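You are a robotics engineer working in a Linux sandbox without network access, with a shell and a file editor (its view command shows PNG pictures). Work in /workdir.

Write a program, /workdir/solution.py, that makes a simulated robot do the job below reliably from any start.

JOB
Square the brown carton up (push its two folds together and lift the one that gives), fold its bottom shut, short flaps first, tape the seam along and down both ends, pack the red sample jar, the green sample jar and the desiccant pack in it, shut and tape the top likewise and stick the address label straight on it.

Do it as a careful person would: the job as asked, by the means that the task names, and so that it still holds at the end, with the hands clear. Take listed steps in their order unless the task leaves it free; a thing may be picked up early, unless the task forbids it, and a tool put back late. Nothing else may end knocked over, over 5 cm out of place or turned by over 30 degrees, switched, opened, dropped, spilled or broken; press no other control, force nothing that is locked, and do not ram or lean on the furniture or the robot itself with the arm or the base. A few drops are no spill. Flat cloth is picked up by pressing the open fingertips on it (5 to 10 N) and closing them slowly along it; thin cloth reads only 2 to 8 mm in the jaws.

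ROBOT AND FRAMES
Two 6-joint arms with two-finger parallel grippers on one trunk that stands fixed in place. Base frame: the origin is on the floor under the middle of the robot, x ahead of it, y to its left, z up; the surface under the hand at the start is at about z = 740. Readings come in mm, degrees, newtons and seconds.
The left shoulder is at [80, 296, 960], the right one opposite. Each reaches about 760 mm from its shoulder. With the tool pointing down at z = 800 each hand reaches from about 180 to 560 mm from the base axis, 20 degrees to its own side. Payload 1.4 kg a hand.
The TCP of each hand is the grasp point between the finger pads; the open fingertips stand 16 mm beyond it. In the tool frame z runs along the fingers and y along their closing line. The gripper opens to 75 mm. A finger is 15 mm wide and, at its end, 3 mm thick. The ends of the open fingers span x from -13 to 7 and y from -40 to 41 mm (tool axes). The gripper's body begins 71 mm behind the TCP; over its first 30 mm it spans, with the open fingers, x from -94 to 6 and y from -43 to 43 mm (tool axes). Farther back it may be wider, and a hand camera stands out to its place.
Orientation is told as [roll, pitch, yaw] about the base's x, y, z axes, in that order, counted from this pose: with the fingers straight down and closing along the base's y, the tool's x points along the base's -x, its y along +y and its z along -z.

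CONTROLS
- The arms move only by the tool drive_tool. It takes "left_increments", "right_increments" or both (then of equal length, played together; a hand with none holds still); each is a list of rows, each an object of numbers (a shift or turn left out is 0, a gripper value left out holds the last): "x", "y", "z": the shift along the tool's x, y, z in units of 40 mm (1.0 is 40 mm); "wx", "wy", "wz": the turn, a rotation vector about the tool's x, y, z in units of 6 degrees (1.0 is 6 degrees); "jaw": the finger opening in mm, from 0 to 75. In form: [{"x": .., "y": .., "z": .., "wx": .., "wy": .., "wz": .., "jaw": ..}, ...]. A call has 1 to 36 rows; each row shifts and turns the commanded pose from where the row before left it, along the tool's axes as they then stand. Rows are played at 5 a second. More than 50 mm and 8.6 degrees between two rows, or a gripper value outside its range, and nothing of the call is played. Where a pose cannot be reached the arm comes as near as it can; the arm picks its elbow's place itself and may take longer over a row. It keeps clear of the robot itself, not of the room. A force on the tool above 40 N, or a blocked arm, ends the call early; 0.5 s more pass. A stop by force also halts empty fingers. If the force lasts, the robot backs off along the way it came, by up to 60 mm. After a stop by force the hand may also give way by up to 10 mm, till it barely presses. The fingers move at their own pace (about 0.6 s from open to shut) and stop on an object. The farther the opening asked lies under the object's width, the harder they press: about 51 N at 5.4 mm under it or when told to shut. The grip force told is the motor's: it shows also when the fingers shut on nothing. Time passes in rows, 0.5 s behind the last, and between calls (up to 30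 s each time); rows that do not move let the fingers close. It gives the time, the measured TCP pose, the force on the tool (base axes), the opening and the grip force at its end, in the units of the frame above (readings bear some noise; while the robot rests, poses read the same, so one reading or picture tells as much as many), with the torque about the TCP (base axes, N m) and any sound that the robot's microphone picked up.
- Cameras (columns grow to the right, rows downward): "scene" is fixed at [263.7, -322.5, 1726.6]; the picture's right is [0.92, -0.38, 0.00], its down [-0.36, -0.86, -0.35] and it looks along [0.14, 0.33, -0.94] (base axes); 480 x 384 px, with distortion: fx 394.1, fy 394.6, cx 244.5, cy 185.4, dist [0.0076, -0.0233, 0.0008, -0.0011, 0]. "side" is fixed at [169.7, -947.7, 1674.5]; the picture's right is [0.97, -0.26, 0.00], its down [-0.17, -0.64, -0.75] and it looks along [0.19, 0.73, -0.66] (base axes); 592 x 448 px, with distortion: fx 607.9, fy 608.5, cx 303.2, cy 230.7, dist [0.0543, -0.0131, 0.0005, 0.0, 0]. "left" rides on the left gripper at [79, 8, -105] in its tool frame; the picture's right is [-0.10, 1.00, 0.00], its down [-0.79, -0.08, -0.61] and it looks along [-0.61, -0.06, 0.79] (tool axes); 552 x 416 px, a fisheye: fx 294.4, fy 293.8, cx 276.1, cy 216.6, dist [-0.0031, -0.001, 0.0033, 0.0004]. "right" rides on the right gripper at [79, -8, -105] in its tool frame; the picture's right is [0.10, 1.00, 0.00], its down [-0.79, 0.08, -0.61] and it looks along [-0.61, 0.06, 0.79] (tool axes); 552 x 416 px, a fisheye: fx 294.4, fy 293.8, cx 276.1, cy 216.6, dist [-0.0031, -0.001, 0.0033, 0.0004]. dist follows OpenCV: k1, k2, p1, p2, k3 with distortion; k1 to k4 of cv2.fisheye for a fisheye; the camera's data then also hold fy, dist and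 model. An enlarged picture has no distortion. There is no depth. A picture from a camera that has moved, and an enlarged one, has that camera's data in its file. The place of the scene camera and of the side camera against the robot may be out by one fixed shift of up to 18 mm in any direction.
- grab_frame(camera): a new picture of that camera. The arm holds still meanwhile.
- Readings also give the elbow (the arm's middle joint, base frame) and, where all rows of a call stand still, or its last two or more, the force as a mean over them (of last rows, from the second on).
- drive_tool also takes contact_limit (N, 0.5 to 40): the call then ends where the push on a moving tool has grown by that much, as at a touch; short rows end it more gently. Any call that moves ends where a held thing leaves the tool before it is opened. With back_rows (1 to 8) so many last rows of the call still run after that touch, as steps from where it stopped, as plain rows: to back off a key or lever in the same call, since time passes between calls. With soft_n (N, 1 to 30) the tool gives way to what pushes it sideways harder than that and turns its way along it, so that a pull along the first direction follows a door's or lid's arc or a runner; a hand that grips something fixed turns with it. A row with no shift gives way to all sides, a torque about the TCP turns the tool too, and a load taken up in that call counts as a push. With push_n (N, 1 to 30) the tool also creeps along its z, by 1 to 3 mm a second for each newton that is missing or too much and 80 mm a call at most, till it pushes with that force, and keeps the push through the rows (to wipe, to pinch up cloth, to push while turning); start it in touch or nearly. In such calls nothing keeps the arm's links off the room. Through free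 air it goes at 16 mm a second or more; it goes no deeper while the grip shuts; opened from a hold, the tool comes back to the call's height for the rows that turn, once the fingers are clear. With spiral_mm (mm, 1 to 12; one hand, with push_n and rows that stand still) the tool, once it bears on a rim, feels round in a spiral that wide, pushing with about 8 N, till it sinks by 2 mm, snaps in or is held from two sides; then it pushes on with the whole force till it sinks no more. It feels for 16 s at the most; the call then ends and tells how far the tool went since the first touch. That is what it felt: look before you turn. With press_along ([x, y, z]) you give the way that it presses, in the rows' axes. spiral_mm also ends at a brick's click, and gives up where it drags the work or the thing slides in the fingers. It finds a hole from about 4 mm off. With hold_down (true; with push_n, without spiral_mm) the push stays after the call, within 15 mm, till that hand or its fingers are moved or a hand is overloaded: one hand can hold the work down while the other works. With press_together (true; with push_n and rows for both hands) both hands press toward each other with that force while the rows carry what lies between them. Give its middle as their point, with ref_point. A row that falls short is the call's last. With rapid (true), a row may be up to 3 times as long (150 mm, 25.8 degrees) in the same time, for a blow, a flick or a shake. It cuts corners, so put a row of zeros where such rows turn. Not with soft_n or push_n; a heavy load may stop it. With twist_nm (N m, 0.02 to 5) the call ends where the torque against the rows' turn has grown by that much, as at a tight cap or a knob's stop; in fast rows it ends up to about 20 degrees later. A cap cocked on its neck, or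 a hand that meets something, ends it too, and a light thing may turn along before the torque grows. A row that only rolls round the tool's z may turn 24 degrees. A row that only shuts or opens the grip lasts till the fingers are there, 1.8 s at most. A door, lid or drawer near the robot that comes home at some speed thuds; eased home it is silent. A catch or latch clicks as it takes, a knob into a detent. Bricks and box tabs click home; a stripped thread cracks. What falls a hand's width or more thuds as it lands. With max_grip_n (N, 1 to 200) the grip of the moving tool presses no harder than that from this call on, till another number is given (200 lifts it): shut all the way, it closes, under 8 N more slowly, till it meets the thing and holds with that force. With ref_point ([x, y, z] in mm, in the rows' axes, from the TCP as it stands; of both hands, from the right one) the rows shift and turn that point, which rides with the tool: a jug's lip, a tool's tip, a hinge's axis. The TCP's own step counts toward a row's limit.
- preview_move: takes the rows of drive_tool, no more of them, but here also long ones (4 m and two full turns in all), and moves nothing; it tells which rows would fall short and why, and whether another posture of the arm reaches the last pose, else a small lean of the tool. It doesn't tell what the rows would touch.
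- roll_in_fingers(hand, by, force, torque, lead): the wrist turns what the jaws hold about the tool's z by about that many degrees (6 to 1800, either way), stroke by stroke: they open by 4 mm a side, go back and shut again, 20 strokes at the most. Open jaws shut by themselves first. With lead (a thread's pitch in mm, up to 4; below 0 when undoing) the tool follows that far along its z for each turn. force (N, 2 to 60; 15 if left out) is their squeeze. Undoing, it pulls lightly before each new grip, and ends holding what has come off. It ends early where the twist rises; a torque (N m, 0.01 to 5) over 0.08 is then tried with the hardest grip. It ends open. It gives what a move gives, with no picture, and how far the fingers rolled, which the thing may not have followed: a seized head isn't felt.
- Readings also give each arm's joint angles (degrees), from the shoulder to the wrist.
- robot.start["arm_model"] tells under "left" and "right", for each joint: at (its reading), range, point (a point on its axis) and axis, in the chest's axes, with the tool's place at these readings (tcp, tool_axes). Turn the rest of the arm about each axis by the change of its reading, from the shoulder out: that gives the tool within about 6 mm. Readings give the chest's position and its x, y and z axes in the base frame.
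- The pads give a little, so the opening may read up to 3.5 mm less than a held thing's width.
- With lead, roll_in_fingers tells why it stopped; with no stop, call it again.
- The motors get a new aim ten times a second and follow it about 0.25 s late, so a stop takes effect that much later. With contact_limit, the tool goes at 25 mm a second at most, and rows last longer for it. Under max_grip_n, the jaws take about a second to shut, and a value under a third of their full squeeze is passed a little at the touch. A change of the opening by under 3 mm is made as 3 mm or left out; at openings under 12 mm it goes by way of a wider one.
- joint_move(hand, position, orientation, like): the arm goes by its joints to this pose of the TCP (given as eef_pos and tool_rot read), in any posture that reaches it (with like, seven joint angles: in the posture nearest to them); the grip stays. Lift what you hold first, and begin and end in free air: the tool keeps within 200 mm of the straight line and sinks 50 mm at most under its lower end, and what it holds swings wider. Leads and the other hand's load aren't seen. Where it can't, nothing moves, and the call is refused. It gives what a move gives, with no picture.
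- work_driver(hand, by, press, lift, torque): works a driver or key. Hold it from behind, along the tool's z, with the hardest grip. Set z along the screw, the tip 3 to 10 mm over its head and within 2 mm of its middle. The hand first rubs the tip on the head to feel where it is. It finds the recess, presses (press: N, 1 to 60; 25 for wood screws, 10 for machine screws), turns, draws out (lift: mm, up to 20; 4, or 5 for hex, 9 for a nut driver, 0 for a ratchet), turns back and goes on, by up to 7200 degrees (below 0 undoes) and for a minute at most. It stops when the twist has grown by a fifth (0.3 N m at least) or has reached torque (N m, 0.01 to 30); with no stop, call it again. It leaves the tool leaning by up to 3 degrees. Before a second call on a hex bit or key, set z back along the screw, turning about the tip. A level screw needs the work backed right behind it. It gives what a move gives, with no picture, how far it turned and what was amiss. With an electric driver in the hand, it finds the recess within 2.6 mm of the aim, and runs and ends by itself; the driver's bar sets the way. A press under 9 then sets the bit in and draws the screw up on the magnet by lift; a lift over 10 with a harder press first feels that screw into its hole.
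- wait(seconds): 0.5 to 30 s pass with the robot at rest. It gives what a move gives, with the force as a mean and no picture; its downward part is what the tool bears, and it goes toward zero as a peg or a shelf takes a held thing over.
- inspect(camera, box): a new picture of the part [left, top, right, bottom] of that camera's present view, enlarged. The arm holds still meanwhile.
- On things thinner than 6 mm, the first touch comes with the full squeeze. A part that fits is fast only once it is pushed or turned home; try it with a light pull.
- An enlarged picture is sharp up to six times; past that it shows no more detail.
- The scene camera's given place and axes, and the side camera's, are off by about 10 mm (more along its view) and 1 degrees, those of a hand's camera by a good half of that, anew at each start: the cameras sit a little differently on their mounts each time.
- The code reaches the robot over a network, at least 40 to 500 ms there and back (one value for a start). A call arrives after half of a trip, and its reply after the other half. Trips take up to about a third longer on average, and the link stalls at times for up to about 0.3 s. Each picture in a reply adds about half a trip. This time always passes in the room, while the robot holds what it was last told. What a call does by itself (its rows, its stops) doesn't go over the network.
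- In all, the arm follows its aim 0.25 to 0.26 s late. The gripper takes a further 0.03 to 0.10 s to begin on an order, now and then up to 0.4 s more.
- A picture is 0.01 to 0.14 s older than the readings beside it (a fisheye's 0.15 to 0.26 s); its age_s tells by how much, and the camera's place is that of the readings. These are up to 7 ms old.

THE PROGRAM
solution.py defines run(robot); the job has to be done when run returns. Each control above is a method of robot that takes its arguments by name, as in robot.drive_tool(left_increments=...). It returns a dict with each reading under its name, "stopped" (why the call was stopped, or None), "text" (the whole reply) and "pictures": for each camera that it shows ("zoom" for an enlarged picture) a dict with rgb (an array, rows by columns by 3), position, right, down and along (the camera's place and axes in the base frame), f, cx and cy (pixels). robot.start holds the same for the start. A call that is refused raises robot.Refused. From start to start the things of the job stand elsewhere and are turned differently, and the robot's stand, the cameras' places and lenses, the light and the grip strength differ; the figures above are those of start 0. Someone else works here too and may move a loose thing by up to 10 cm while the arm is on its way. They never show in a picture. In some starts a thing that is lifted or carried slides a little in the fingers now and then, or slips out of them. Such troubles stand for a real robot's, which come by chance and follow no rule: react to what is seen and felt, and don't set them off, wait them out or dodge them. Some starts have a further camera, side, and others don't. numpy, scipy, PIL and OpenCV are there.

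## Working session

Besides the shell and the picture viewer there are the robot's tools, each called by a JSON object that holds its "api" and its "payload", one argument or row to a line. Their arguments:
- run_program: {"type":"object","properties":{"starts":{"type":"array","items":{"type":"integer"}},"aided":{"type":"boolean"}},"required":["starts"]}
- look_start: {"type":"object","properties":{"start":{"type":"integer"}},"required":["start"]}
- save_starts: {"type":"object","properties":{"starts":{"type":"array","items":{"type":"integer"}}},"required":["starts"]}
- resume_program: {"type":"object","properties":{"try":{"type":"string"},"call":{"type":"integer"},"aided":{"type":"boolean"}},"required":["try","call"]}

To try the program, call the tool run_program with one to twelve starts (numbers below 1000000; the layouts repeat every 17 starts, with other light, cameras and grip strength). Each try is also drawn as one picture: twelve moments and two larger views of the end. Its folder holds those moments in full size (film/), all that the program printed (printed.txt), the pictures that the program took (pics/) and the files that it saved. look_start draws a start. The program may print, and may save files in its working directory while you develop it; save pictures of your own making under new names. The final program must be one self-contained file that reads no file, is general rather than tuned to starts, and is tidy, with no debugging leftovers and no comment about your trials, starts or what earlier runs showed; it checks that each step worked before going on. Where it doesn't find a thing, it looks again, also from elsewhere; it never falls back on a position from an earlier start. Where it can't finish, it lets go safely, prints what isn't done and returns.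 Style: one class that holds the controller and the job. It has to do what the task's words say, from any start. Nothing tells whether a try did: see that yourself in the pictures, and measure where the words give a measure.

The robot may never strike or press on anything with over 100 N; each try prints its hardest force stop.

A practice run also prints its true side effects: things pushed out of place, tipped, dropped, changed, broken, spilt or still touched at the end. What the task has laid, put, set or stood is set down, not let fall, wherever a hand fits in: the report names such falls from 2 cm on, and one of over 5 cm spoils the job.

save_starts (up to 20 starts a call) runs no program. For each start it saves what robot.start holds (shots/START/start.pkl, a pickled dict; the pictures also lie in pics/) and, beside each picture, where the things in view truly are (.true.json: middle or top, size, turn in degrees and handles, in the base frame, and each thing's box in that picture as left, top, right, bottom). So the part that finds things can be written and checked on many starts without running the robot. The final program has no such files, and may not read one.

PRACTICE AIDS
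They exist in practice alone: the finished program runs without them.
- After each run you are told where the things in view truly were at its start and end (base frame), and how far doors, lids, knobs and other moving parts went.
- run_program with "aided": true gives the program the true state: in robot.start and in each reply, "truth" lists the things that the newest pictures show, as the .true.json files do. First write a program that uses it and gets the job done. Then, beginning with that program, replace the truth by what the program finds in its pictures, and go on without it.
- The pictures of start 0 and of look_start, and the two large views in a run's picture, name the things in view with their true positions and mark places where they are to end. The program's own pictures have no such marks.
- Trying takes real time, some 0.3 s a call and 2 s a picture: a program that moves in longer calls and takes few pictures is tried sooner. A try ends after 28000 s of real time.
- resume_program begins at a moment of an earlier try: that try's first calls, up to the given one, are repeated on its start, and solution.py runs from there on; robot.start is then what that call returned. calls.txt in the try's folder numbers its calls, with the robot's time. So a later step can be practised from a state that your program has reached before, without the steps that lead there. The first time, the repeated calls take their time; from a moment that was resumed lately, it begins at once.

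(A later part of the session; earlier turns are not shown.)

```bash
cd /workdir; cat src/a_head.py src/b_arm.py
```

```text
"""Erect, pack, tape and label a carton with two soft-jointed arms.

Lengths are in mm, angles in degrees, forces in N, all in the base frame.  A waypoint is
(position, axes, wrench): where the tool is to stand and what it is to exert there.  The joints
are springs, so a wrench is made by commanding them past the waypoint.  A set of boxes is
(centres, axes, half sizes).
"""
import warnings
from collections import Counter
from contextlib import suppress
from functools import partial
from itertools import combinations, product

import cv2
import numpy as np
from scipy.ndimage import map_coordinates
from scipy.sparse.csgraph import dijkstra
from scipy.spatial.distance import cdist
from scipy.spatial.transform import Rotation

LEFT, RIGHT = HANDS = ('left', 'right')
LYING, INVERTED, ON_END, UPRIGHT = 'lying', 'inverted', 'on end', 'upright'
HINGE = {INVERTED: 181.5, ON_END: 150, UPRIGHT: 104.4}
GOODS = 'red', 'green', 'pack'
TAPING, ROLLING = -35, -40
SLOTS = {'red': (TAPING, 78, 45), 'green': (TAPING, 21, 10), 'pack': (90, 65, 30)}
OTHER = {LEFT: RIGHT, RIGHT: LEFT}
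SIDE = {LEFT: 1, RIGHT: -1}
SHOULDER = {hand: np.array([60, 300. * SIDE[hand], 960]) for hand in HANDS}
JOINT_LOW = np.array([-148., -88, 2, -88, 2, -118])
JOINT_HIGH = np.array([173., 118, 175, 88, 178, 118])
STIFFNESS = np.array([80., 80, 80, 10, 10, 10])
FLEX = .085
SAG = np.array([0, 2.5, -1, 5.5, 1.5, 0]) / 1000
DOWN = np.diag([-1., 1, -1])
EX, EY, EZ = np.eye(3)
TIP, OUTER = np.array([-3., 0, 16]), np.array([-3., -37.5, 16])
PARKED = {LEFT: np.array([-25., -4, 106, 66, 34, -79]), RIGHT: np.array([-33., -39, 104, 70, 36, 61])}
LOOKOUT = np.array([-32., 42, 49, 71, 32, -101])
BALL = 42
TABLE = 740.
CARD = 3.4
LENS = np.array([79., 0, -105])
CORNERS = np.array(list(product((-1, 1), repeat=3)))


def require(condition, otherwise):
    if not condition:
        raise RuntimeError(otherwise)


def vec(*values):
    return np.array(values, float)


def cs(angle):
    return np.cos(np.radians(angle)), np.sin(np.radians(angle))


def rx(angle):
    c, s = cs(angle)
    return np.array([[1, 0, 0], [0, c, -s], [0, s, c]])


def ry(angle):
    c, s = cs(angle)
    return np.array([[c, 0, s], [0, 1, 0], [-s, 0, c]])


def rz(angle):
    c, s = cs(angle)
    return np.array([[c, -s, 0], [s, c, 0], [0, 0, 1]])


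def turned(rotvec):
    return Rotation.from_rotvec(np.radians(rotvec)).as_matrix()


def rotvec(axes):
    return np.degrees(Rotation.from_matrix(axes).as_rotvec())


def norm(v):
    return np.linalg.norm(v, axis=-1)


def wrap(angle, period=360):
    return (angle + period / 2) % period - period / 2


def aim(heading, pitch, roll=0):
    """Tool axes that point along a heading, pitched up from straight down."""
    return rz(heading) @ ry(-pitch) @ DOWN @ rz(roll)


def way(point, axes, force=(0, 0, 0), at=TIP, torque=(0, 0, 0)):
    """Waypoint that puts the tool's point `at` on `point` and exerts `force` there."""
    arm = axes @ at
    return point - arm, axes, np.r_[force, np.cross(arm / 1000, force) + torque]


def spot(place, point):
    """A point given in the frame of a place (x, y, heading) on the table."""
    return vec(*place[:2], TABLE) + np.asarray(point) @ rz(place[2]).T


def moved(place, x, y, turn=0):
    return vec(*spot(place, (x, y, 0))[:2], place[2] + turn)


def local(place, point, axes, force=(0, 0, 0), at=TIP, torque=(0, 0, 0)):
    """A waypoint given in the frame of a place."""
    turn = rz(place[2])
    return way(spot(place, point), turn @ axes, turn @ force, at, turn @ torque)


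def shifted(waypoint, shift):
    return (waypoint[0] + shift, *waypoint[1:])


def both(*moments):
    """Each hand's path from a series of moments, which give each hand a waypoint."""
    return {hand: [moment[hand] for moment in moments] for hand in moments[0]}


def box(centre, heading, half):
    return vec(centre), rz(heading)[None], vec(half)


def joined(sets):
    return tuple(map(np.concatenate, zip(*sets)))


def corners(boxes):
    return boxes[0][:, None] + (CORNERS * boxes[2][:, None]) @ boxes[1].transpose(0, 2, 1)


def drum(x, y, radius, low, high):
    return np.array([(x + radius * cs(a)[0], y + radius * cs(a)[1], z) for a in range(0, 360, 12) for z in (low, high)])


def forward(hand, q):
    """Tool position and axes, and the joints' places and axes."""
    g = -SIDE[hand]
    base = rz(g * q[0])
    shoulder = SHOULDER[hand] + base[:, 0] * 20
    elbow = shoulder + base @ ry(q[1]) @ (0, 0, 264)
    wrist = elbow + base @ ry(q[1] + q[2]) @ (-60, 0, 245)
    bent = base @ ry(q[1] + q[2] + q[3])
    neck = wrist + bent[:, 2] * 74
    axes = bent @ rx(g * (q[4] - 90)) @ rz(g * q[5])
    places = np.array([SHOULDER[hand], shoulder, elbow, wrist, neck, neck])
    pins = np.array([g * EZ, base[:, 1], base[:, 1], base[:, 1], g * bent[:, 0], g * axes[:, 2]])
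    return neck + axes @ (44, 0, 166.3), axes, places, pins


def inverse(hand, position, axes):
    """Joint angles for a tool pose, and how many mm of reach are left."""
    g = -SIDE[hand]
    neck = position - axes @ (44, 0, 166.3) - SHOULDER[hand]
    heading = np.degrees(np.arctan2(neck[1], neck[0]))
    local = rz(-heading) @ axes
    pitch = (np.degrees(np.arctan2(local[0, 2], local[2, 2])) + 60) % 360 - 60
    sway = -np.degrees(np.arcsin(np.clip(local[1, 2], -1, 1)))
    rest = (ry(pitch) @ rx(sway)).T @ local
    out, up = np.hypot(*neck[:2]) - 20 - 74 * cs(pitch)[1], neck[2] - 74 * cs(pitch)[0]
    span, fore = np.hypot(out, up), np.hypot(245, 60)
    bend = np.arccos(np.clip((span ** 2 - 264 ** 2 - fore ** 2) / (2 * 264 * fore), -1, 1))
    lift = np.degrees(np.arctan2(out, up) - np.arctan2(fore * np.sin(bend), 264 + fore * np.cos(bend)))
    elbow = np.degrees(bend + np.arctan2(60, 245))
    roll = np.degrees(np.arctan2(rest[1, 0], rest[0, 0]))
    return vec(g * heading, lift, elbow, pitch - lift - elbow, 90 + g * sway, g * roll), 264 + fore - span


def yielding(hand, q, wrench=np.zeros(6)):
    """Degrees by which the links sag under the hand's weight, and by which the joints give under a wrench."""
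    position, axes, places, pins = forward(hand, q)
    levers = np.cross(pins, position - places)
    sag = -SAG * (levers - np.cross(pins, axes @ (36, 0, 100)))[:, 2]
    return sag, np.degrees((levers @ wrench[:3] / 1000 + pins @ wrench[3:]) / STIFFNESS) * (1 + FLEX)


def panels(centre, axes, shear, flaps):
    """The carton's twelve boards.  Its x runs along the seam and its z along the tube;
    flaps[end][wall] counts the walls at -y, +x, +y, -x, and end 1 is at +z."""
    slant = vec(-cs(shear)[0], cs(shear)[1], 0) * 80
    corners = [-115 * EX - slant, 115 * EX - slant, 115 * EX + slant, -115 * EX + slant]
    boards = []
    for k in range(4):
        a, b = corners[k], corners[(k + 1) % 4]
        length, middle, rise = norm(b - a), (a + b) / 2, (50.5, 47)[k % 2]
        along = (b - a) / length
        out = vec(along[1], -along[0], 0)
        boards.append((middle + out * CARD / 2, np.c_[along, out, EZ], (length / 2, CARD / 2, rise)))
        for end, z in enumerate((-EZ, EZ)):
            c, s = cs(flaps[end][k])
            free, face = z * c - out * s, out * c + z * s
            boards.append((middle + z * rise + free * 40 + face * CARD / 2, np.c_[along, face, free],
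                           (length / 2 - 3, CARD / 2, 40)))
    centres, frames, halves = map(np.array, zip(*boards))
    return centre + centres @ axes.T, axes @ frames, halves


def distance(points, boxes):
    """Signed distance from each point to the nearest box."""
    over = abs((points[None] - boxes[0][:, None]) @ boxes[1]) - boxes[2][:, None]
    return (norm(np.maximum(over, 0)) + np.minimum(over.max(2), 0)).min(0)


def off_line(points, a, b):
    """Least distance of the points from a line segment."""
    share = np.clip((points - a) @ (b - a) / ((b - a) @ (b - a)), 0, 1)
    return norm(points - a - share[:, None] * (b - a)).min()


def cast(boxes, eye, rays):
    """How many ray lengths from the eye each ray meets its first box, and which."""
    origin = np.einsum('bi,bij->bj', eye - boxes[0], boxes[1])[:, None]
    local = rays @ boxes[1] + 1e-12
    a, b = (-boxes[2][:, None] - origin) / local, (boxes[2][:, None] - origin) / local
    enter, leave = np.minimum(a, b).max(2), np.maximum(a, b).min(2)
    hits = np.where((enter <= leave) & (enter > 0), enter, np.inf)
    return hits.min(0), hits.argmin(0)


def project(camera, points):
    local = (points - camera['position']) @ camera['axes']
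    k = camera.get('dist', np.zeros(5))
    if camera.get('model') == 'fisheye':
        radius = np.maximum(norm(local[..., :2]), 1e-9)
        t = np.arctan2(radius, local[..., 2])
        flat = local[..., :2] * (t * np.polyval([*k[::-1], 1], t * t) / radius)[..., None]
    else:
        flat = np.clip(local[..., :2] / np.maximum(local[..., 2:], 1), -1.5, 1.5)
        x, y = flat[..., 0], flat[..., 1]
        r2 = x * x + y * y
        skew = np.stack([2 * k[2] * x * y + k[3] * (r2 + 2 * x * x), k[2] * (r2 + 2 * y * y) + 2 * k[3] * x * y], -1)
        flat = flat * np.polyval([k[4], k[1], k[0], 1], r2)[..., None] + skew
    return flat * (camera['f'], camera.get('fy', camera['f'])) + (camera['cx'], camera['cy'])


def sample(image, pixels):
    return map_coordinates(image, [pixels[..., 1], pixels[..., 0]], order=1, cval=np.nan)


def ramp(value, low, high):
    return np.clip((value - low) / (high - low), 0, 1)


def climb(score, x, steps, rounds=5):
    """Pattern search for the highest score."""
    x = vec(*x)
    best = score(x)
    for level in range(rounds):
        for _ in range(8):
            before = best
            for step in np.diag(steps) / 2 ** level:
                for trial in (x + step, x - step):
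                    value = score(trial)
                    if value > best:
                        x, best = trial, value
                        break
            if best == before:
                break
    return x, best


PLATFORM = box((35, 0, 660), 0, (125, 450, 200))
STAND = joined([PLATFORM, box((-55, 0, 1000), 0, (35, 35, 400)), box((-55, 0, 1600), 0, (130, 170, 250))])
ROLLER, BALANCE = vec(235.5, -32.5, 0), vec(115, 10, 0)
FORWARD = [(np.zeros(3), ry(-pitch) @ DOWN) for pitch in (25, 40, 48)]
REVERSED = 35 * EX, rz(180) @ ry(22) @ DOWN
GUN = np.r_[drum(128, 26.5, 54, -29, 29), drum(235.5, -32.5, 12, -29, 29)[::5],
            [(x, y, z) for x, y in ((-60, 0), (100, -30), (160, -40), (200, -45), (225, -5)) for z in (-20, 20)]]
ROLL = [(hue, drum(128, 26.5, radius, z, z))
        for hue, radius, z in (('orange', 53, 53), ('dark', 37, 54), ('blue', 35.2, 54.5))]
SOLIDS = {'red': [('red', drum(0, 0, 25, 0, 40))], 'green': [('green', drum(0, 0, 25, 0, 40))],
          'gun': [('blue', CORNERS * (62, 11, 14) + (3, -2, 29)), *ROLL]}
class Packer:
    """The arm controller, the vision and the job."""

    def __init__(self, robot):
        self.robot = robot
        self.reading = robot.start
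        self.given = {name: {k: v for k, v in picture.items() if k != 'rgb'} | {'size': picture['rgb'].shape[1::-1]}
                      for name, picture in robot.start['pictures'].items()}
        self.offset = {hand: np.zeros(6) for hand in HANDS}
        self.base = {hand: (SHOULDER[hand], np.eye(3)) for hand in HANDS}
        self.mount = {name: np.zeros(6) for name in (*HANDS, 'scene')}
        self.jaw = {hand: robot.start[hand + '_grip_width'] for hand in HANDS}
        self.load = {hand: np.zeros((0, 3)) for hand in HANDS}
        self.things = {'anything': box((500, 0, TABLE), 0, (400, 700, 80)),
                       'wall': box((400, 700, 1000), 0, (600, 130, 600))}
        self.place, self.held, self.fallen, self.grasp, self.gun_home = {}, None, False, None, None
        self.stance, self.carton, self.rival, self.doubted = LYING, None, None, np.zeros(3)
        self.near_edge, self.stations, self.slack = None, {}, None
        self.strength, self.packed, self.stroked, self.taped, self.labelled = 25, [], False, set(), None
        self.tries = Counter()
        self.cameras, self.clouds = [], {}
        self.random = np.random.default_rng(0)
        self.command, self.target = {}, {}
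        self.resync()

    # ---- readings and motion

    def joints(self, hand):
        return np.delete(vec(*self.reading[hand + '_joint angles']), 2)

    def pose(self, hand, q=None):
        """Where the tool truly stands at these joint readings, or now."""
        if q is None:
            q = self.joints(hand) + FLEX * (self.joints(hand) - self.command[hand])
        q = q + self.offset[hand]
        position, axes = forward(hand, q + yielding(hand, q)[0])[:2]
        origin, tilt = self.base[hand]
        return origin + tilt @ (position - SHOULDER[hand]), tilt @ axes

    def point(self, hand, at=TIP):
        position, axes = self.pose(hand)
        return position + axes @ at

    def width(self, hand):
        return self.reading[hand + '_grip_width']

    def miss(self, hand):
        """How far the fingertips are from their waypoint."""
        return norm(self.point(hand) - self.target[hand][0] - self.target[hand][1] @ TIP)

    def resync(self, hands=HANDS):
        """After a stop the commanded pose is the measured one."""
        for hand in hands:
            self.command[hand] = self.joints(hand)
            self.target[hand] = (*self.pose(hand), np.zeros(6))

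    def solve(self, hand, waypoint):
        """Joint command for a waypoint, and its margin to the arm's limits."""
        position, axes, wrench = waypoint
        origin, tilt = self.base[hand]
        q, spare = inverse(hand, SHOULDER[hand] + (position - origin) @ tilt, tilt.T @ axes)
        sag, give = yielding(hand, q, wrench)
        q = q - sag - self.offset[hand]
        both = np.array([q, q + give])
        return q + give, min((both - JOINT_LOW).min(), (JOINT_HIGH - both).min(), both[:, 2].min() - 20, spare)

    def drive(self, **arguments):
        self.reading = self.robot.drive_tool(**arguments)
        halted = [hand for hand in HANDS
                  if self.reading['stopped'] or hand + ' hand out of reach' in self.reading['text']]
        if halted:
            self.resync(halted)
            raise RuntimeError(self.reading['stopped'] or 'a move fell short')

    def play(self, paths, jaw=None):
        """Play equally long lists of joint commands."""
        jaw = jaw if isinstance(jaw, dict) else dict.fromkeys(paths, jaw)
        for first in range(0, len(next(iter(paths.values()))), 36):
            arguments = {}
            for hand, path in paths.items():
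                poses = [forward(hand, q)[:2] for q in (self.command[hand], *path[first:first + 36])]
                rows = [dict(zip(('x', 'y', 'z', 'wx', 'wy', 'wz'),
                                 np.r_[(b[0] - a[0]) @ a[1] / 40, rotvec(a[1].T @ b[1]) / 6].tolist()))
                        for a, b in zip(poses, poses[1:])]
                if jaw.get(hand) is not None:
                    self.jaw[hand] = rows[0]['jaw'] = float(jaw[hand])
                arguments[hand + '_increments'] = rows
                self.command[hand] = path[first:first + 36][-1]
            self.drive(**arguments)

    @staticmethod
    def rows_between(hand, q0, q1, step, turn):
        a, b = forward(hand, q0), forward(hand, q1)
        return max(norm(b[0] - a[0]) / step, norm(rotvec(a[1].T @ b[1])) / turn)

    def rows_along(self, hand, a, b, step, turn):
        commanded = self.rows_between(hand, self.solve(hand, a)[0], self.solve(hand, b)[0], 2 * step, 6)
        return max(norm(b[0] - a[0]) / step, norm(rotvec(a[1].T @ b[1])) / turn, commanded)

    def move(self, paths, step=15, turn=6, hold=0, jaw=None):
        """Take the hands together through their waypoints along straight lines."""
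        paths = {hand: path if isinstance(path, list) else [path] for hand, path in paths.items()}
        commands = {hand: [] for hand in paths}
        for leg in zip(*paths.values()):
            ends = {hand: (self.target[hand], end) for hand, end in zip(paths, leg)}
            count = 1 + int(max(self.rows_along(hand, a, b, step, turn) for hand, (a, b) in ends.items()))
            for hand, (a, b) in ends.items():
                swing = rotvec(a[1].T @ b[1])
                for f in np.arange(1, count + 1) / count:
                    q, margin = self.solve(hand, (a[0] + (b[0] - a[0]) * f, a[1] @ turned(swing * f),
                                                  a[2] + (b[2] - a[2]) * f))
                    if margin < 0:
                        self.resync_targets()
                        raise RuntimeError(f'the {hand} hand cannot reach {b[0].round()}')
                    commands[hand].append(q)
                self.target[hand] = b
        self.play({hand: path + path[-1:] * hold for hand, path in commands.items()}, jaw)

    def resync_targets(self):
        for hand in HANDS:
            self.target[hand] = (*self.pose(hand, self.command[hand]), np.zeros(6))

    def grip(self, hand, opening, **options):
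        self.jaw[hand] = opening
        self.drive(**{hand + '_increments': [{'jaw': float(opening)}] * 2}, **options)

    def release(self, hand, opening):
        self.load[hand], self.held = np.zeros((0, 3)), None
        self.grip(hand, opening, max_grip_n=200)

    def pinch_card(self, hand):
        self.grip(hand, 0)
        require(1.5 < self.width(hand) < 8, 'the flap is not in the fingers')

    # ---- clearance and routes

    def cloud(self, opening):
        """Points on the hand's surface, in the tool frame."""
        opening = 5 * round(opening / 5)
        if opening not in self.clouds:
            points = []
            for z in (16, 6, -6, -18, -32, -45, -58):
                heel = np.interp(-z, [-16, 8, 27, 38, 45], [-8, -33, -57, -79, -100])
                half = opening / 2 + np.interp(-z, [-16, 4, 25, 60], [3, 7, 25, 25])
                points += [(x, y, z) for x in np.linspace(heel, 2, 2 + int(-heel / 22))
                           for y in {half, -half, opening / 2, -opening / 2}]
            points += [(x, y, z) for x in np.linspace(-94, 6, 6) for y in np.linspace(-48, 48, 5) for z in (-71, -101)]
            points += [(33 * cs(a)[0] - 44, 33 * cs(a)[1], z) for z in (-120, -145, -170) for a in range(0, 360, 45)]
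            points += [(x, y, z) for x in (65, 95) for y in (-22, 22) for z in (-95, -125)]
            points += [(79 - 100 * f, 0, -115 - 20 * f) for f in np.linspace(0, 1, 6)]
            self.clouds[opening] = np.array(points)
        return self.clouds[opening]

    def body(self, hand, waypoint=None, q=None, opening=None):
        """Points on the hand, on its load and along the arm, and the hand's clearance to the robot."""
        if q is None:
            q = self.joints(hand) if waypoint is None else self.solve(hand, (*waypoint[:2], np.zeros(6)))[0]
        shape = self.cloud(self.jaw[hand] if opening is None else opening)
        (position, axes), read = self.pose(hand, q), forward(hand, q)
        places = forward(hand, q + self.offset[hand])[2]
        cloud, load = (position + points @ axes.T for points in (shape, self.load[hand]))
        arm = [places[k] + (places[k + 1] - places[k]) * i / n for k, n in ((1, 5), (2, 6), (3, 2)) for i in range(n)]
        points = np.r_[cloud, load]
        own = min(off_line(points, places[0] - 100 * EZ, places[0]) - 65, off_line(points, *places[1:3]) - 45,
                  distance(read[0] + shape @ read[1].T, PLATFORM).min() - 4)
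        return cloud, load, np.array([*arm, places[4]]), own

    @staticmethod
    def apart(a, b):
        """Clearance between two bodies, less the margins that the robot itself insists on."""
        parts = product(zip(a, (7, -5, 66)), zip(b, (7, -5, 66)))
        return min(cdist(u, v).min(initial=np.inf) - r - s for (u, r), (v, s) in parts)

    @staticmethod
    def gaps(body, things):
        """Clearance of a body to the table, to the robot itself and to each thing."""
        points, radii = np.r_[body[:3]], np.repeat([0, 0, BALL], [len(part) for part in body[:3]])
        gaps = [(distance(points, thing) - radii).min() for thing in (STAND, *things)]
        return vec((points[:, 2] - radii).min() - TABLE, min(body[3], gaps[0]), *gaps[1:])

    def route(self, hand, goal, margin):
        """Joint waypoints of a free path, or None; near its ends it may be as tight as they are."""
        other = joined(self.body(OTHER[hand], q=q)[:3] for q in (None, self.command[OTHER[hand]]))
        start, weight = self.command[hand], vec(8, 8, 6, 4, 3, 2)

        def length(a, b):
            return norm((b - a) * weight)

        def gaps(q):
            body = self.body(hand, q=q)
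            return np.r_[self.gaps(body, self.things.values()), self.apart(body, other)]

        def free(q):
            lengths = length(q, vec(start, goal))
            if lengths.min() > 25 and ((q < JOINT_LOW + 2).any() or (q > JOINT_HIGH - 2).any() or q[2] < 20):
                return False
            return (gaps(q) >= np.minimum(margin, (ends - 3 + .1 * lengths[:, None]).min(0))).all()

        def clear(a, b):
            count = int(length(a, b) / 20) + 1
            return all(free(a + (b - a) * (i + 1) / count) for i in self.random.permutation(count))

        def shortened(path):
            skip = next(k for k in range(len(path) - 1, 0, -1) if k == 1 or clear(path[0], path[k]))
            return [path[0], path[-1]] if skip == len(path) - 1 else [path[0], *shortened(path[skip:])]

        ends = np.array([gaps(start), gaps(goal)])
        if clear(start, goal):
            return [start, goal]
        trees, found = ([[start]], [[goal]]), []
        for k in range(1200):
            spread = self.random.uniform(15, 75 + k / 6) / weight
            lure = start + (goal - start) * self.random.random() + self.random.normal(size=6) * spread
            branch = min(trees[k % 2], key=lambda path: length(path[-1], lure))
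            q = branch[-1] + (lure - branch[-1]) * min(1, self.random.uniform(40, 400) / length(branch[-1], lure))
            if free(q) and clear(branch[-1], q):
                trees[k % 2].append([*branch, q])
                other_end = min(trees[1 - k % 2], key=lambda path: length(path[-1], q))
                if clear(q, other_end[-1]):
                    found.append(shortened([*branch, q, *other_end[::-1]][::1 - k % 2 * 2]))
            if len(found) > 5 or found and k > 150:
                return min(found, key=lambda path: sum(map(length, path, path[1:])))

    def transit(self, hand, waypoint, jaw=None, step=40):
        """Go through free air to a waypoint."""
        goal, margin = self.solve(hand, waypoint)
        if margin < 0:
            raise RuntimeError(f'the {hand} hand cannot reach {waypoint[0].round()}')
        if jaw is not None:
            self.jaw[hand] = max(jaw, self.jaw[hand])
        path, commands = self.route(hand, goal, 25) or self.route(hand, goal, 14) or self.route(hand, goal, 6), []
        require(path, f'no free way for the {hand} hand')
        for a, b in zip(path, path[1:]):
            line = np.linspace(a, b, 13)
            count = 1 + int(12 * max(self.rows_between(hand, u, v, step, 8) for u, v in zip(line, line[1:])))
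            commands += [*np.linspace(a, b, count + 1)[1:], b]
        self.target[hand] = waypoint
        self.play({hand: commands}, jaw)

    def room(self, paths, without=('carton',), opening=None, enough=-np.inf, beside=()):
        """The least reach margin, in degrees, or half clearance along the hands' waypoints."""
        least = min(self.solve(hand, waypoint)[1] for hand, path in paths.items() for waypoint in path)
        things = [*beside, *(boxes for name, boxes in self.things.items() if name not in without)]
        idle = [self.body(hand, q=PARKED[hand], opening=75) for hand in HANDS if hand not in paths]
        for moment in zip(*paths.values()):
            if least < enough:
                break
            bodies = [self.body(hand, waypoint, opening=opening) for hand, waypoint in zip(paths, moment)]
            for body in bodies:
                gaps = self.gaps(body, things)
                least = min(least, gaps[1:].min() / 2, gaps[0] + 18)
            least = min(least, self.apart(*bodies, *idle) / 2 - 15 * len(idle))
        return least

    def best(self, options, plan, good=8, least=0, **settings):
        """The first of the options whose plan has room enough, else the one with the most, else None."""
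        best = None
        for option in options:
            room = self.room(plan(option), enough=least, **settings)
            if room > least:
                best, least = option, room
            if least >= good:
                break
        return best

    def choose(self, options, plan, **settings):
        option = self.best(options, plan, **settings)
        require(option is not None, 'no posture fits')
        return option

    def park(self, *hands):
        """Take the hands aside, to where their cameras watch the carton."""
        for hand in hands or sorted(HANDS, key=lambda hand: -self.point(hand)[2]):
            if norm(self.command[hand] - PARKED[hand]) > 1:
                self.transit(hand, (*self.pose(hand, PARKED[hand]), np.zeros(6)))

    def approach(self, waypoints, jaw):
        """Bring the hands up to the carton, and make sure that it is still in its place."""
        for hand, waypoint in waypoints.items():
            self.transit(hand, waypoint, jaw[hand] if isinstance(jaw, dict) else jaw)
        self.glance(*waypoints)

    def anchor(self, hand):
        """Make the robot's own commanded pose equal to ours."""
        position, axes = forward(hand, self.command[hand])[:2]
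        angles = Rotation.from_matrix(axes @ DOWN).as_euler('xyz', degrees=True)
        self.reading = self.robot.joint_move(hand=hand, position=position.tolist(), orientation=angles.tolist(),
                                             like=np.insert(self.command[hand], 2, 0).tolist())
```

```bash
cd /workdir; cat src/d_erect.py src/h_job.py src/z_tail.py
```

```text
    # ---- erecting the carton

    @staticmethod
    def folds(wall, angle, force, lift=0, out=0, floor=(4, 0)):
        """Both hands on the flat carton's folds, the right one swung up about the lower wall's edge."""
        c, s = cs(angle)
        lean = ry(-25) @ rx(-35) if angle < 40 else ry(-30) @ rx(-52)
        point = (-20, -115 - (163 - min(angle, 5)) * c - 7 * s - out, floor[1] + lift + 138 * s)
        return {LEFT: local(wall, (-20, 118 + out, floor[0] + lift * (out > 0)), lean @ DOWN,
                            (0, -force, -(3 + force / 6) * (force > 0))),
                RIGHT: local(wall, point, ry(-lift / 4 * (out > 0)) @ rx(max(angle - 10, 0) / 3) @ DOWN, (0, force, 0))}

    def squaring(self, wall, angle, force=0, weight=0, out=0, lift=0):
        """The left hand as a stop, and the right one's open fingers astride the tube's upper edge:
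        one pushes the wall up, and the other comes down on the roof only to put a weight on it."""
        c, s = cs(angle)
        point = (-20, -115 - max(136 * c, 160 * c - 12) - CARD * s - out, 160 * s - (36 if weight else 21) + lift)
        axes = ry(-lift / 4) @ rx(36 if weight else 25) @ DOWN
        return {LEFT: self.folds(wall, 0, force, lift, out / 2)[LEFT],
                RIGHT: local(wall, point, axes, (0, force, -weight), OUTER, (-.061 * weight, 0, 0))}

    @staticmethod
    def locking(wall, angle, force=0, off=4):
        """The left hand on the lying tube's left flap."""
        c, s = cs(angle)
        return local(wall, (-47 - 68 * c - off * s, 115 - 68 * s + off * c, 42),
                     aim(angle * 2 / 3 - 80 - min(wall[2], 0), 60, 65 + angle * 2 / 9), (force * s, -force * c, 0))

    def standing(self, tube):
        """The place at which a lying tube is stood on end."""
        return self.stations[90] + (-15, 0, max(0, -tube[2] / 2))

    def raising(self, tube, heading, share, up=18, back=0):
        """The left hand on the lying tube's upper flap, some share of the way to standing it on end."""
        (c, s), tilt = cs(tube[3]), ry(90 * share)
        point = tilt @ (-112, 96 - 80 * c, 80 * s + CARD / 2) + EZ * (vec(84, 131) @ cs(90 * share) + up)
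        place = tube[:3] + (self.standing(tube) - (0, 0, 90) - tube[:3]) * share
        pitch = min(87, 74 + 50 * share - back / 8 * (share == 0))
        return local(place, point, tilt @ aim(heading, pitch, 90), at=(0, 0, back))

    def plan_opening(self, flat):
        wall = moved(flat, 0, 80)
        start, hold = self.folds(wall, 0, 0, out=18), self.squaring(wall, 89, 3, 23)
        return both(start, self.folds(wall, 0, 25, 18), self.folds(wall, 100, 4), self.folds(wall, 35, 0, 20, 25),
                    self.squaring(wall, 36, out=34),
                    *(hold | {LEFT: self.locking(wall, *stage)} for stage in ((0, 0, 25), (30, 4), (105, 5.5))))

    @staticmethod
    def ground(start, end, half=(127, 193)):
        """Points on the ground that the carton covers between two places."""
        grid = np.array(list(product(*(np.linspace(-size, size, 2 + size // 10) for size in half), [15])))
        return np.concatenate([spot(place, grid) for place in np.linspace(start, end, 6)])

    def leeway(self, start, end, names=('feeder', 'placard')):
        return distance(self.ground(start, end), joined(self.things[name] for name in names)).min() - 4

    def choose_stations(self):
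        """The places at which the standing carton is worked: with its seam across, for taping, and half turned over."""
        for heading, depth, first, reach, gap in ((90, 105, -160, (60, 230), 55), (TAPING, 112, -130, (0, 0), 160)):
            places = [vec(max(455, self.near_edge + depth), first - y, heading) for y in range(0, 71, 10)]
            self.stations[heading] = max(places, key=lambda place: min(gap, distance(
                vec(*place[:2] + reach, TABLE)[None], self.things['feeder'])[0]))
        self.stations[ROLLING] = vec(540, self.stations[TAPING][1] - 20, ROLLING)

    def footprint(self):
        """The carton's place; while it lies, the one that it has when pressed flat."""
        return moved(self.carton, 0, 80 * (cs(self.carton[3])[0] - 1) * (self.stance == LYING))

    def misplaced(self):
        """Whether the half open tube lies where the hands cannot square it."""
        room = self.room(self.plan_opening(self.footprint()), ('carton', 'gun', *GOODS), 0)
        return abs(self.carton[2]) > 20 or room < -1

    def choose_flat(self):
        """The place at which the flat carton is opened."""
        now = self.footprint()
        places = [vec(*place) for place in product((445, 460, 430), range(-290, -100, 15), (0, -10, 10))]
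        places.sort(key=lambda place: norm((place - now) * (.3, .3, 1)) + norm((place - (445, -200, 0)) * (1, .5, 3)))

        def room(place, without=('gun', *GOODS)):
            return min(self.room(self.plan_opening(place), ('carton', *without), 0), self.leeway(place, place))

        if (abs(now - (445, -200, 0)) < (35, 105, 14)).all() and room(now) > 4:
            return now
        best = next((place for without in ((), GOODS, ('gun', *GOODS)) for place in places if room(place, without) > 7),
                    max(places[:40], key=room))
        return now if norm((best - now) * (1, 1, 2)) < 10 and room(now) > -1 else best

    def make_room(self, paths=(), ways=()):
        """Put aside the gun and the goods that lie where the carton or the hands have to go, or behind the carton.
        The ways are the places through which the flat carton will pass.  Returns points in that zone."""
        zone = np.concatenate([
            *(self.ground(place, place + (0, 0, 150), (120, 85)) for place in self.stations.values()),
            self.ground(*[self.stations[TAPING] + (155, 0, -TAPING)] * 2, (70, 110)), *map(self.ground, ways, ways[1:]),
            *(self.body(hand, waypoint, opening=20)[0] for hand in paths for waypoint in paths[hand])])
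        zone = zone[zone[:, 2] < TABLE + 80]
        for name in ('gun', *GOODS) * 2:
            if name in self.things and distance(zone, self.things[name]).min() < 8:
                self.look_for(name)
                if name == 'gun':
                    self.ready_gun(zone, [])
                elif not self.inside(self.place[name]):
                    self.put_aside(name, zone)
                self.park()
        return zone

    def plan_slide(self, goal):
        """Places through which the flat carton gets to a goal, past the fixed things and if it can be past all."""
        now = self.footprint()
        vias = product((goal[0], now[0]), (goal[1], now[1], -250, -290), (goal[2], now[2], (goal[2] + now[2]) / 2))
        places = [now, goal, *(via for via in map(np.array, vias) if min(norm(via - now), norm(via - goal)) > 20)]
        costs = cdist(places, places) + 80
        for names in (('feeder', 'placard'), ['gun'], *([name] for name in GOODS)):
            least = min(8, self.leeway(now, now, names) - 1, self.leeway(goal, goal, names) - 1)
            for i, j in combinations(range(len(places)), 2):
                short = max(0, least - self.leeway(places[i], places[j], names))
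                costs[[i, j], [j, i]] += (200 + 100 * short * (len(names) > 1)) * (short > 0)
        before, order = dijkstra(costs, indices=1, return_predecessors=True)[1], [0]
        while order[-1] != 1:
            order.append(before[order[-1]])
        return [places[k] for k in order]

    def drag(self, goal):
        """Slide the carton some way toward a place: flat, under two fingertips; standing, between them."""
        now, flat = self.footprint(), self.stance == LYING
        clear = 40 + 160 * cs(self.carton[3])[1] * flat
        end = now + (goal - now) / max(1, abs(goal[2] - now[2]) / 45)
        middle = (now[2] + end[2]) / 2
        square = 0 if flat else middle if self.stance == ON_END else wrap(middle + 5, 90) - 5

        def tip(hand, posture, share, gap=0, force=0, pull=0):
            side = rz(square - middle) @ EY * SIDE[hand]
            point = 105 * side + 9 * EZ if flat else side * (118.4, 83.4, 0) + (HINGE[self.stance] - 22) * EZ
            out = EZ if flat else side
            first, second = (now + (end - now) * f for f in (share, share + .01))
            here, there = spot(first, point + gap * out), spot(second, point + gap * out)
            onward = (there - here) / (norm(there - here) + .05)
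            return way(here, aim(*posture), pull * onward - force * rz(first[2]) @ out)

        postures = {hand: self.choose(
            [(heading, pitch) for pitch in (10, 25, 40, 55) for heading in (0, -25, -50, 25)] if flat else
            [(square - SIDE[hand] * turn, pitch) for pitches in ((55, 65, 78), (42, 30))
             for turn in (90, 70, 110, 55, 125, 45, 35) for pitch in pitches],
            lambda posture: {hand: [tip(hand, posture, f, gap, 6) for f in (0, 1) for gap in (0, clear)]},
            opening=0) for hand in HANDS}

        def tips(*arguments):
            return {hand: tip(hand, postures[hand], *arguments) for hand in HANDS}

        self.approach(tips(0, clear), 0)
        sliding = [tips(f, 0, 6, .6 + 3 * flat) for f in np.linspace(0, 1, 6)]
        self.move(both(tips(0, 1), tips(0, 0, 6), *sliding), step=10, hold=2)
        self.expect(end, 2 if flat else None)
        self.move(both(tips(1), tips(1, clear)))

    def open_tube(self):
        """Push the two folds together and lift the right one."""
        wall = moved(self.carton, 0, 80)
        self.approach(self.folds(wall, 0, 0, 40, 18), 0)
        self.move(self.folds(wall, 0, 0, out=18, floor=(-3, -6)), step=4, hold=1)
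        floor = [self.point(hand)[2] - TABLE for hand in HANDS]

        def push(angle, force, lift=0, out=0):
            return self.folds(wall, angle, force, lift, out, floor)

        def span():
            return norm(self.point(LEFT) - self.point(RIGHT))

        self.move(both(push(0, 1, 4), push(0, 6, 5)), step=2.5)
        self.move(push(0, 12, 5), step=5, hold=1)
        flat = span()
        require(380 < flat < 410, 'the folds are not between the fingers')
        self.move(both(push(0, 14, 20), push(0, self.strength, 20)), step=5, hold=2)
        self.move(both(push(10, self.strength - 3, 4), push(15, 15, 2), push(30, 9)), step=10, hold=1)
        if span() > flat - 5:
            self.strength = min(self.strength + 2, 29)
            return self.move(both(push(0, 8, 4), push(0, 0, 4), push(0, 0, 40, 18)), step=10)
        self.rival = self.stance, self.carton.copy()
        self.expect(moved(wall, 0, -60), 42)
        self.move(both(push(50, 6), push(70, 5), push(85, 4), push(100, 4)), step=10, hold=1)
        self.move(both(push(80, 0), push(60, 0), push(40, 0, 0, 10), push(35, 0, 20, 25), push(35, 0, 70, 35)), step=12)

    def lock_tube(self):
        """Press the tube square and fold in a short bottom flap, which keeps it so."""
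        shear, aimed = self.carton[3], 90
        span = (235, 232, 228)[self.tries[LYING, 'lock_tube'] % 3]
        wall = moved(self.carton, 0, 80 * cs(shear)[0])
        self.approach(self.squaring(wall, shear, out=38, lift=50), {LEFT: 0, RIGHT: 75})
        self.move(self.squaring(wall, shear, out=32), hold=1)
        self.move(both(self.squaring(wall, shear, out=15), self.squaring(wall, shear, 3)), step=4)
        rising = [self.squaring(wall, angle, 3.2 / cs(angle)[1]) for angle in np.linspace(shear, aimed, 8)]
        self.move(both(*rising), step=8)
        for _ in range(4):
            self.move(self.squaring(wall, aimed, 3, 3), step=6, turn=3, hold=1)
            fold, edge = ((self.point(hand, at) - spot(wall, (0, 0, 0))) @ rz(wall[2])
                          for hand, at in ((LEFT, TIP), (RIGHT, OUTER)))
            short = (fold[1] - edge[1] - span) / 2.4
            if not 1 < abs(short) < 10:
                break
            aimed += np.clip(short, -5, 5)
        require(abs(short) < 2.5, 'the tube does not get square')
        self.move(self.squaring(wall, aimed, 3, 23), step=6, turn=3, hold=1)
        wall, aimed = moved(wall, 0, fold[1] - 121), aimed - (fold[1] - 121) / 2.4
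        self.rival = self.stance, self.carton.copy()
        self.expect(wall, 90)
        self.move({LEFT: [self.folds(wall, 0, 0, lift, out)[LEFT] for lift, out in ((12, 15), (70, 40))]})
        self.transit(LEFT, self.locking(wall, 0, off=25))
        folding = [self.locking(wall, angle, min(5, 2 + angle / 5)) for angle in range(0, 106, 5)]
        self.move({LEFT: folding}, step=8, hold=2)
        self.expect(moved(wall, 0, -10), 85, (0, 55 if self.miss(LEFT) < 25 else 20, 0, 0))
        self.move({LEFT: [self.locking(wall, 80), self.locking(wall, 45), self.locking(wall, 0, off=25)]}, step=20)
        self.move({RIGHT: [self.squaring(wall, aimed, weight=.1)[RIGHT], self.squaring(wall, 84)[RIGHT],
                           self.squaring(wall, 80, out=25, lift=60)[RIGHT]]}, step=12)

    def open_flat(self):
        """Open the flat carton, or first slide it to where that can be done."""
        flat = self.choose_flat()
        if norm(flat - self.footprint()) > 0:
            places = self.plan_slide(flat)
            self.make_room(self.plan_opening(flat), places)
            self.drag(places[1])
        else:
            self.make_room(self.plan_opening(flat), [flat, flat])
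            self.open_tube()

    def stand_up(self):
        """Take the tube by its upper flap and stand it on end, bottom up."""
        tube = self.carton.copy()

        def path(heading):
            at = partial(self.raising, tube, heading)
            return [self.raising(tube, heading + 8, 0, -10, 60), at(0, 3), *map(at, np.linspace(.05, 1, 11)),
                    at(1, -3), at(1, 0, 60)]

        path = path(self.choose((-65, -72, -68, -58, -80), lambda heading: {LEFT: path(heading)}))
        self.approach({LEFT: path[0]}, 50)
        self.move({LEFT: path[1]})
        self.pinch_card(LEFT)
        self.rival, self.stance = (LYING, tube), INVERTED
        self.expect(self.standing(tube), 180 - tube[3], tube[[6, 5, 4, 7]])
        self.move({LEFT: path[2:-2]}, turn=5)
        self.move({LEFT: path[-2]}, step=6)
        self.grip(LEFT, 45)
        self.move({LEFT: path[-1]})

    # ---- the job

    def next_step(self):
        """The step that the state of the job calls for, or None when all is done."""
        if self.carton is None:
            return self.calibrate
        if 'anything' in self.things:
            return self.survey
        if self.fallen:
            return self.level_pack
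        shear, long, short = self.carton[3], self.carton[[4, 6]], self.carton[[5, 7]]
        if self.stance == LYING:
            if abs(shear - 90) < 8 and short[0] > 35:
                return self.stand_up
            return self.open_flat if shear < 10 or shear < 62 and self.misplaced() else self.lock_tube
        if self.taped and self.stance != UPRIGHT:
            return self.roll_quarter
        if self.stance == UPRIGHT and len(self.packed) < len(GOODS):
            return self.pack
        if self.stance not in self.taped:
            if self.stroked and self.shut():
                return self.inspect_tape
            if long.min() < 22:
                return self.fold_near if long.max() > 22 else self.fold_far if short.min() > 62 else self.fold_short
            return self.tape if long.min() > 42 and self.tries[self.stance, 'press_long'] else self.press_long
        if self.labelled != 'stuck':
            return self.press_label if self.labelled else self.stick_label
        return self.return_gun if self.gun_astray() else None

    def withdraw(self, hand):
        """Draw a hand back the way that leaves it the most room, and then up."""
        position, axes = self.target[hand][:2]
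        ways = [-axes[:, 2], EZ, EZ - axes[:, 2], EZ / 2 - EX, EZ / 2 + EY * SIDE[hand]]
        paths = [[(position + direction / norm(direction) * length + up * EZ, axes, np.zeros(6))
                  for length, up in ((35, 0), (70, 0), (70, rise))] for rise in (90, 30) for direction in ways]
        path = self.best(paths, lambda path: {hand: path}, good=4, least=-30, without=())
        if path and min(self.solve(hand, waypoint)[1] for waypoint in path) > 1:
            self.move({hand: path}, step=10)

    def recover(self, keep=('label',)):
        """Stop pushing, let go of the carton, put back what is held and take the hands aside."""
        count = 3 + int(max(self.rows_between(hand, self.command[hand], self.joints(hand), 10, 3) for hand in HANDS))
        self.play({hand: list(np.linspace(self.command[hand], self.joints(hand), count)[1:]) for hand in HANDS})
        self.resync_targets()
        holder, name, put_back = self.held or (None, None, None)
        if name in ('gun', *GOODS) and self.width(holder) < 12:
            at = self.point(holder, np.zeros(3))
            self.note(name, self.place[name] if name == 'gun' else vec(*at[:2], self.place[name][2]))
            self.release(holder, 60)
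            self.fallen = self.fallen or name == 'pack'
        for hand in (RIGHT, LEFT):
            if norm(self.command[hand] - PARKED[hand]) > 8:
                if hand != holder and self.jaw[hand] == 0 and self.width(hand) > 1.5:
                    self.grip(hand, 40)
                with suppress(RuntimeError):
                    self.withdraw(hand)
        if self.held and name not in keep:
            self.park(OTHER[holder])
            put_back()
        self.park()
        for hand in HANDS:
            self.anchor(hand)

    def work(self):
        """Take step after step, and after each look at what it has made of the carton."""
        troubles, troubled = 0, False
        while troubles < 15:
            try:
                if troubled:
                    self.recover()
                if self.carton is not None and 'anything' not in self.things:
                    self.locate()
                step, self.slack, troubled = self.next_step(), 17 if troubled else 27, False
                if step is None:
                    return print('The carton is packed, taped and labelled.')
                self.tries[self.stance, step.__name__] += 1
                if self.tries[self.stance, step.__name__] > 14:
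                    break
                step()
            except (RuntimeError, self.robot.Refused) as trouble:
                print('Trouble:', trouble)
                troubles, troubled = troubles + 1, True
        self.give_up()

    def give_up(self):
        """Let go where things stand, and tell what is not done."""
        for _ in range(3):
            with suppress(RuntimeError, self.robot.Refused):
                self.recover(keep=())
                break
        done = {'squaring the carton up': self.stance != LYING, 'taping the bottom': INVERTED in self.taped,
                'packing the goods': len(self.packed) == len(GOODS), 'taping the top': UPRIGHT in self.taped,
                'sticking the label on': self.labelled == 'stuck', 'putting the tape gun back': not self.gun_astray()}
        print('Not done:', ', '.join(part for part in done if not done[part]))

def run(robot):
    with warnings.catch_warnings():
        warnings.simplefilter('ignore')
        Packer(robot).work()
```

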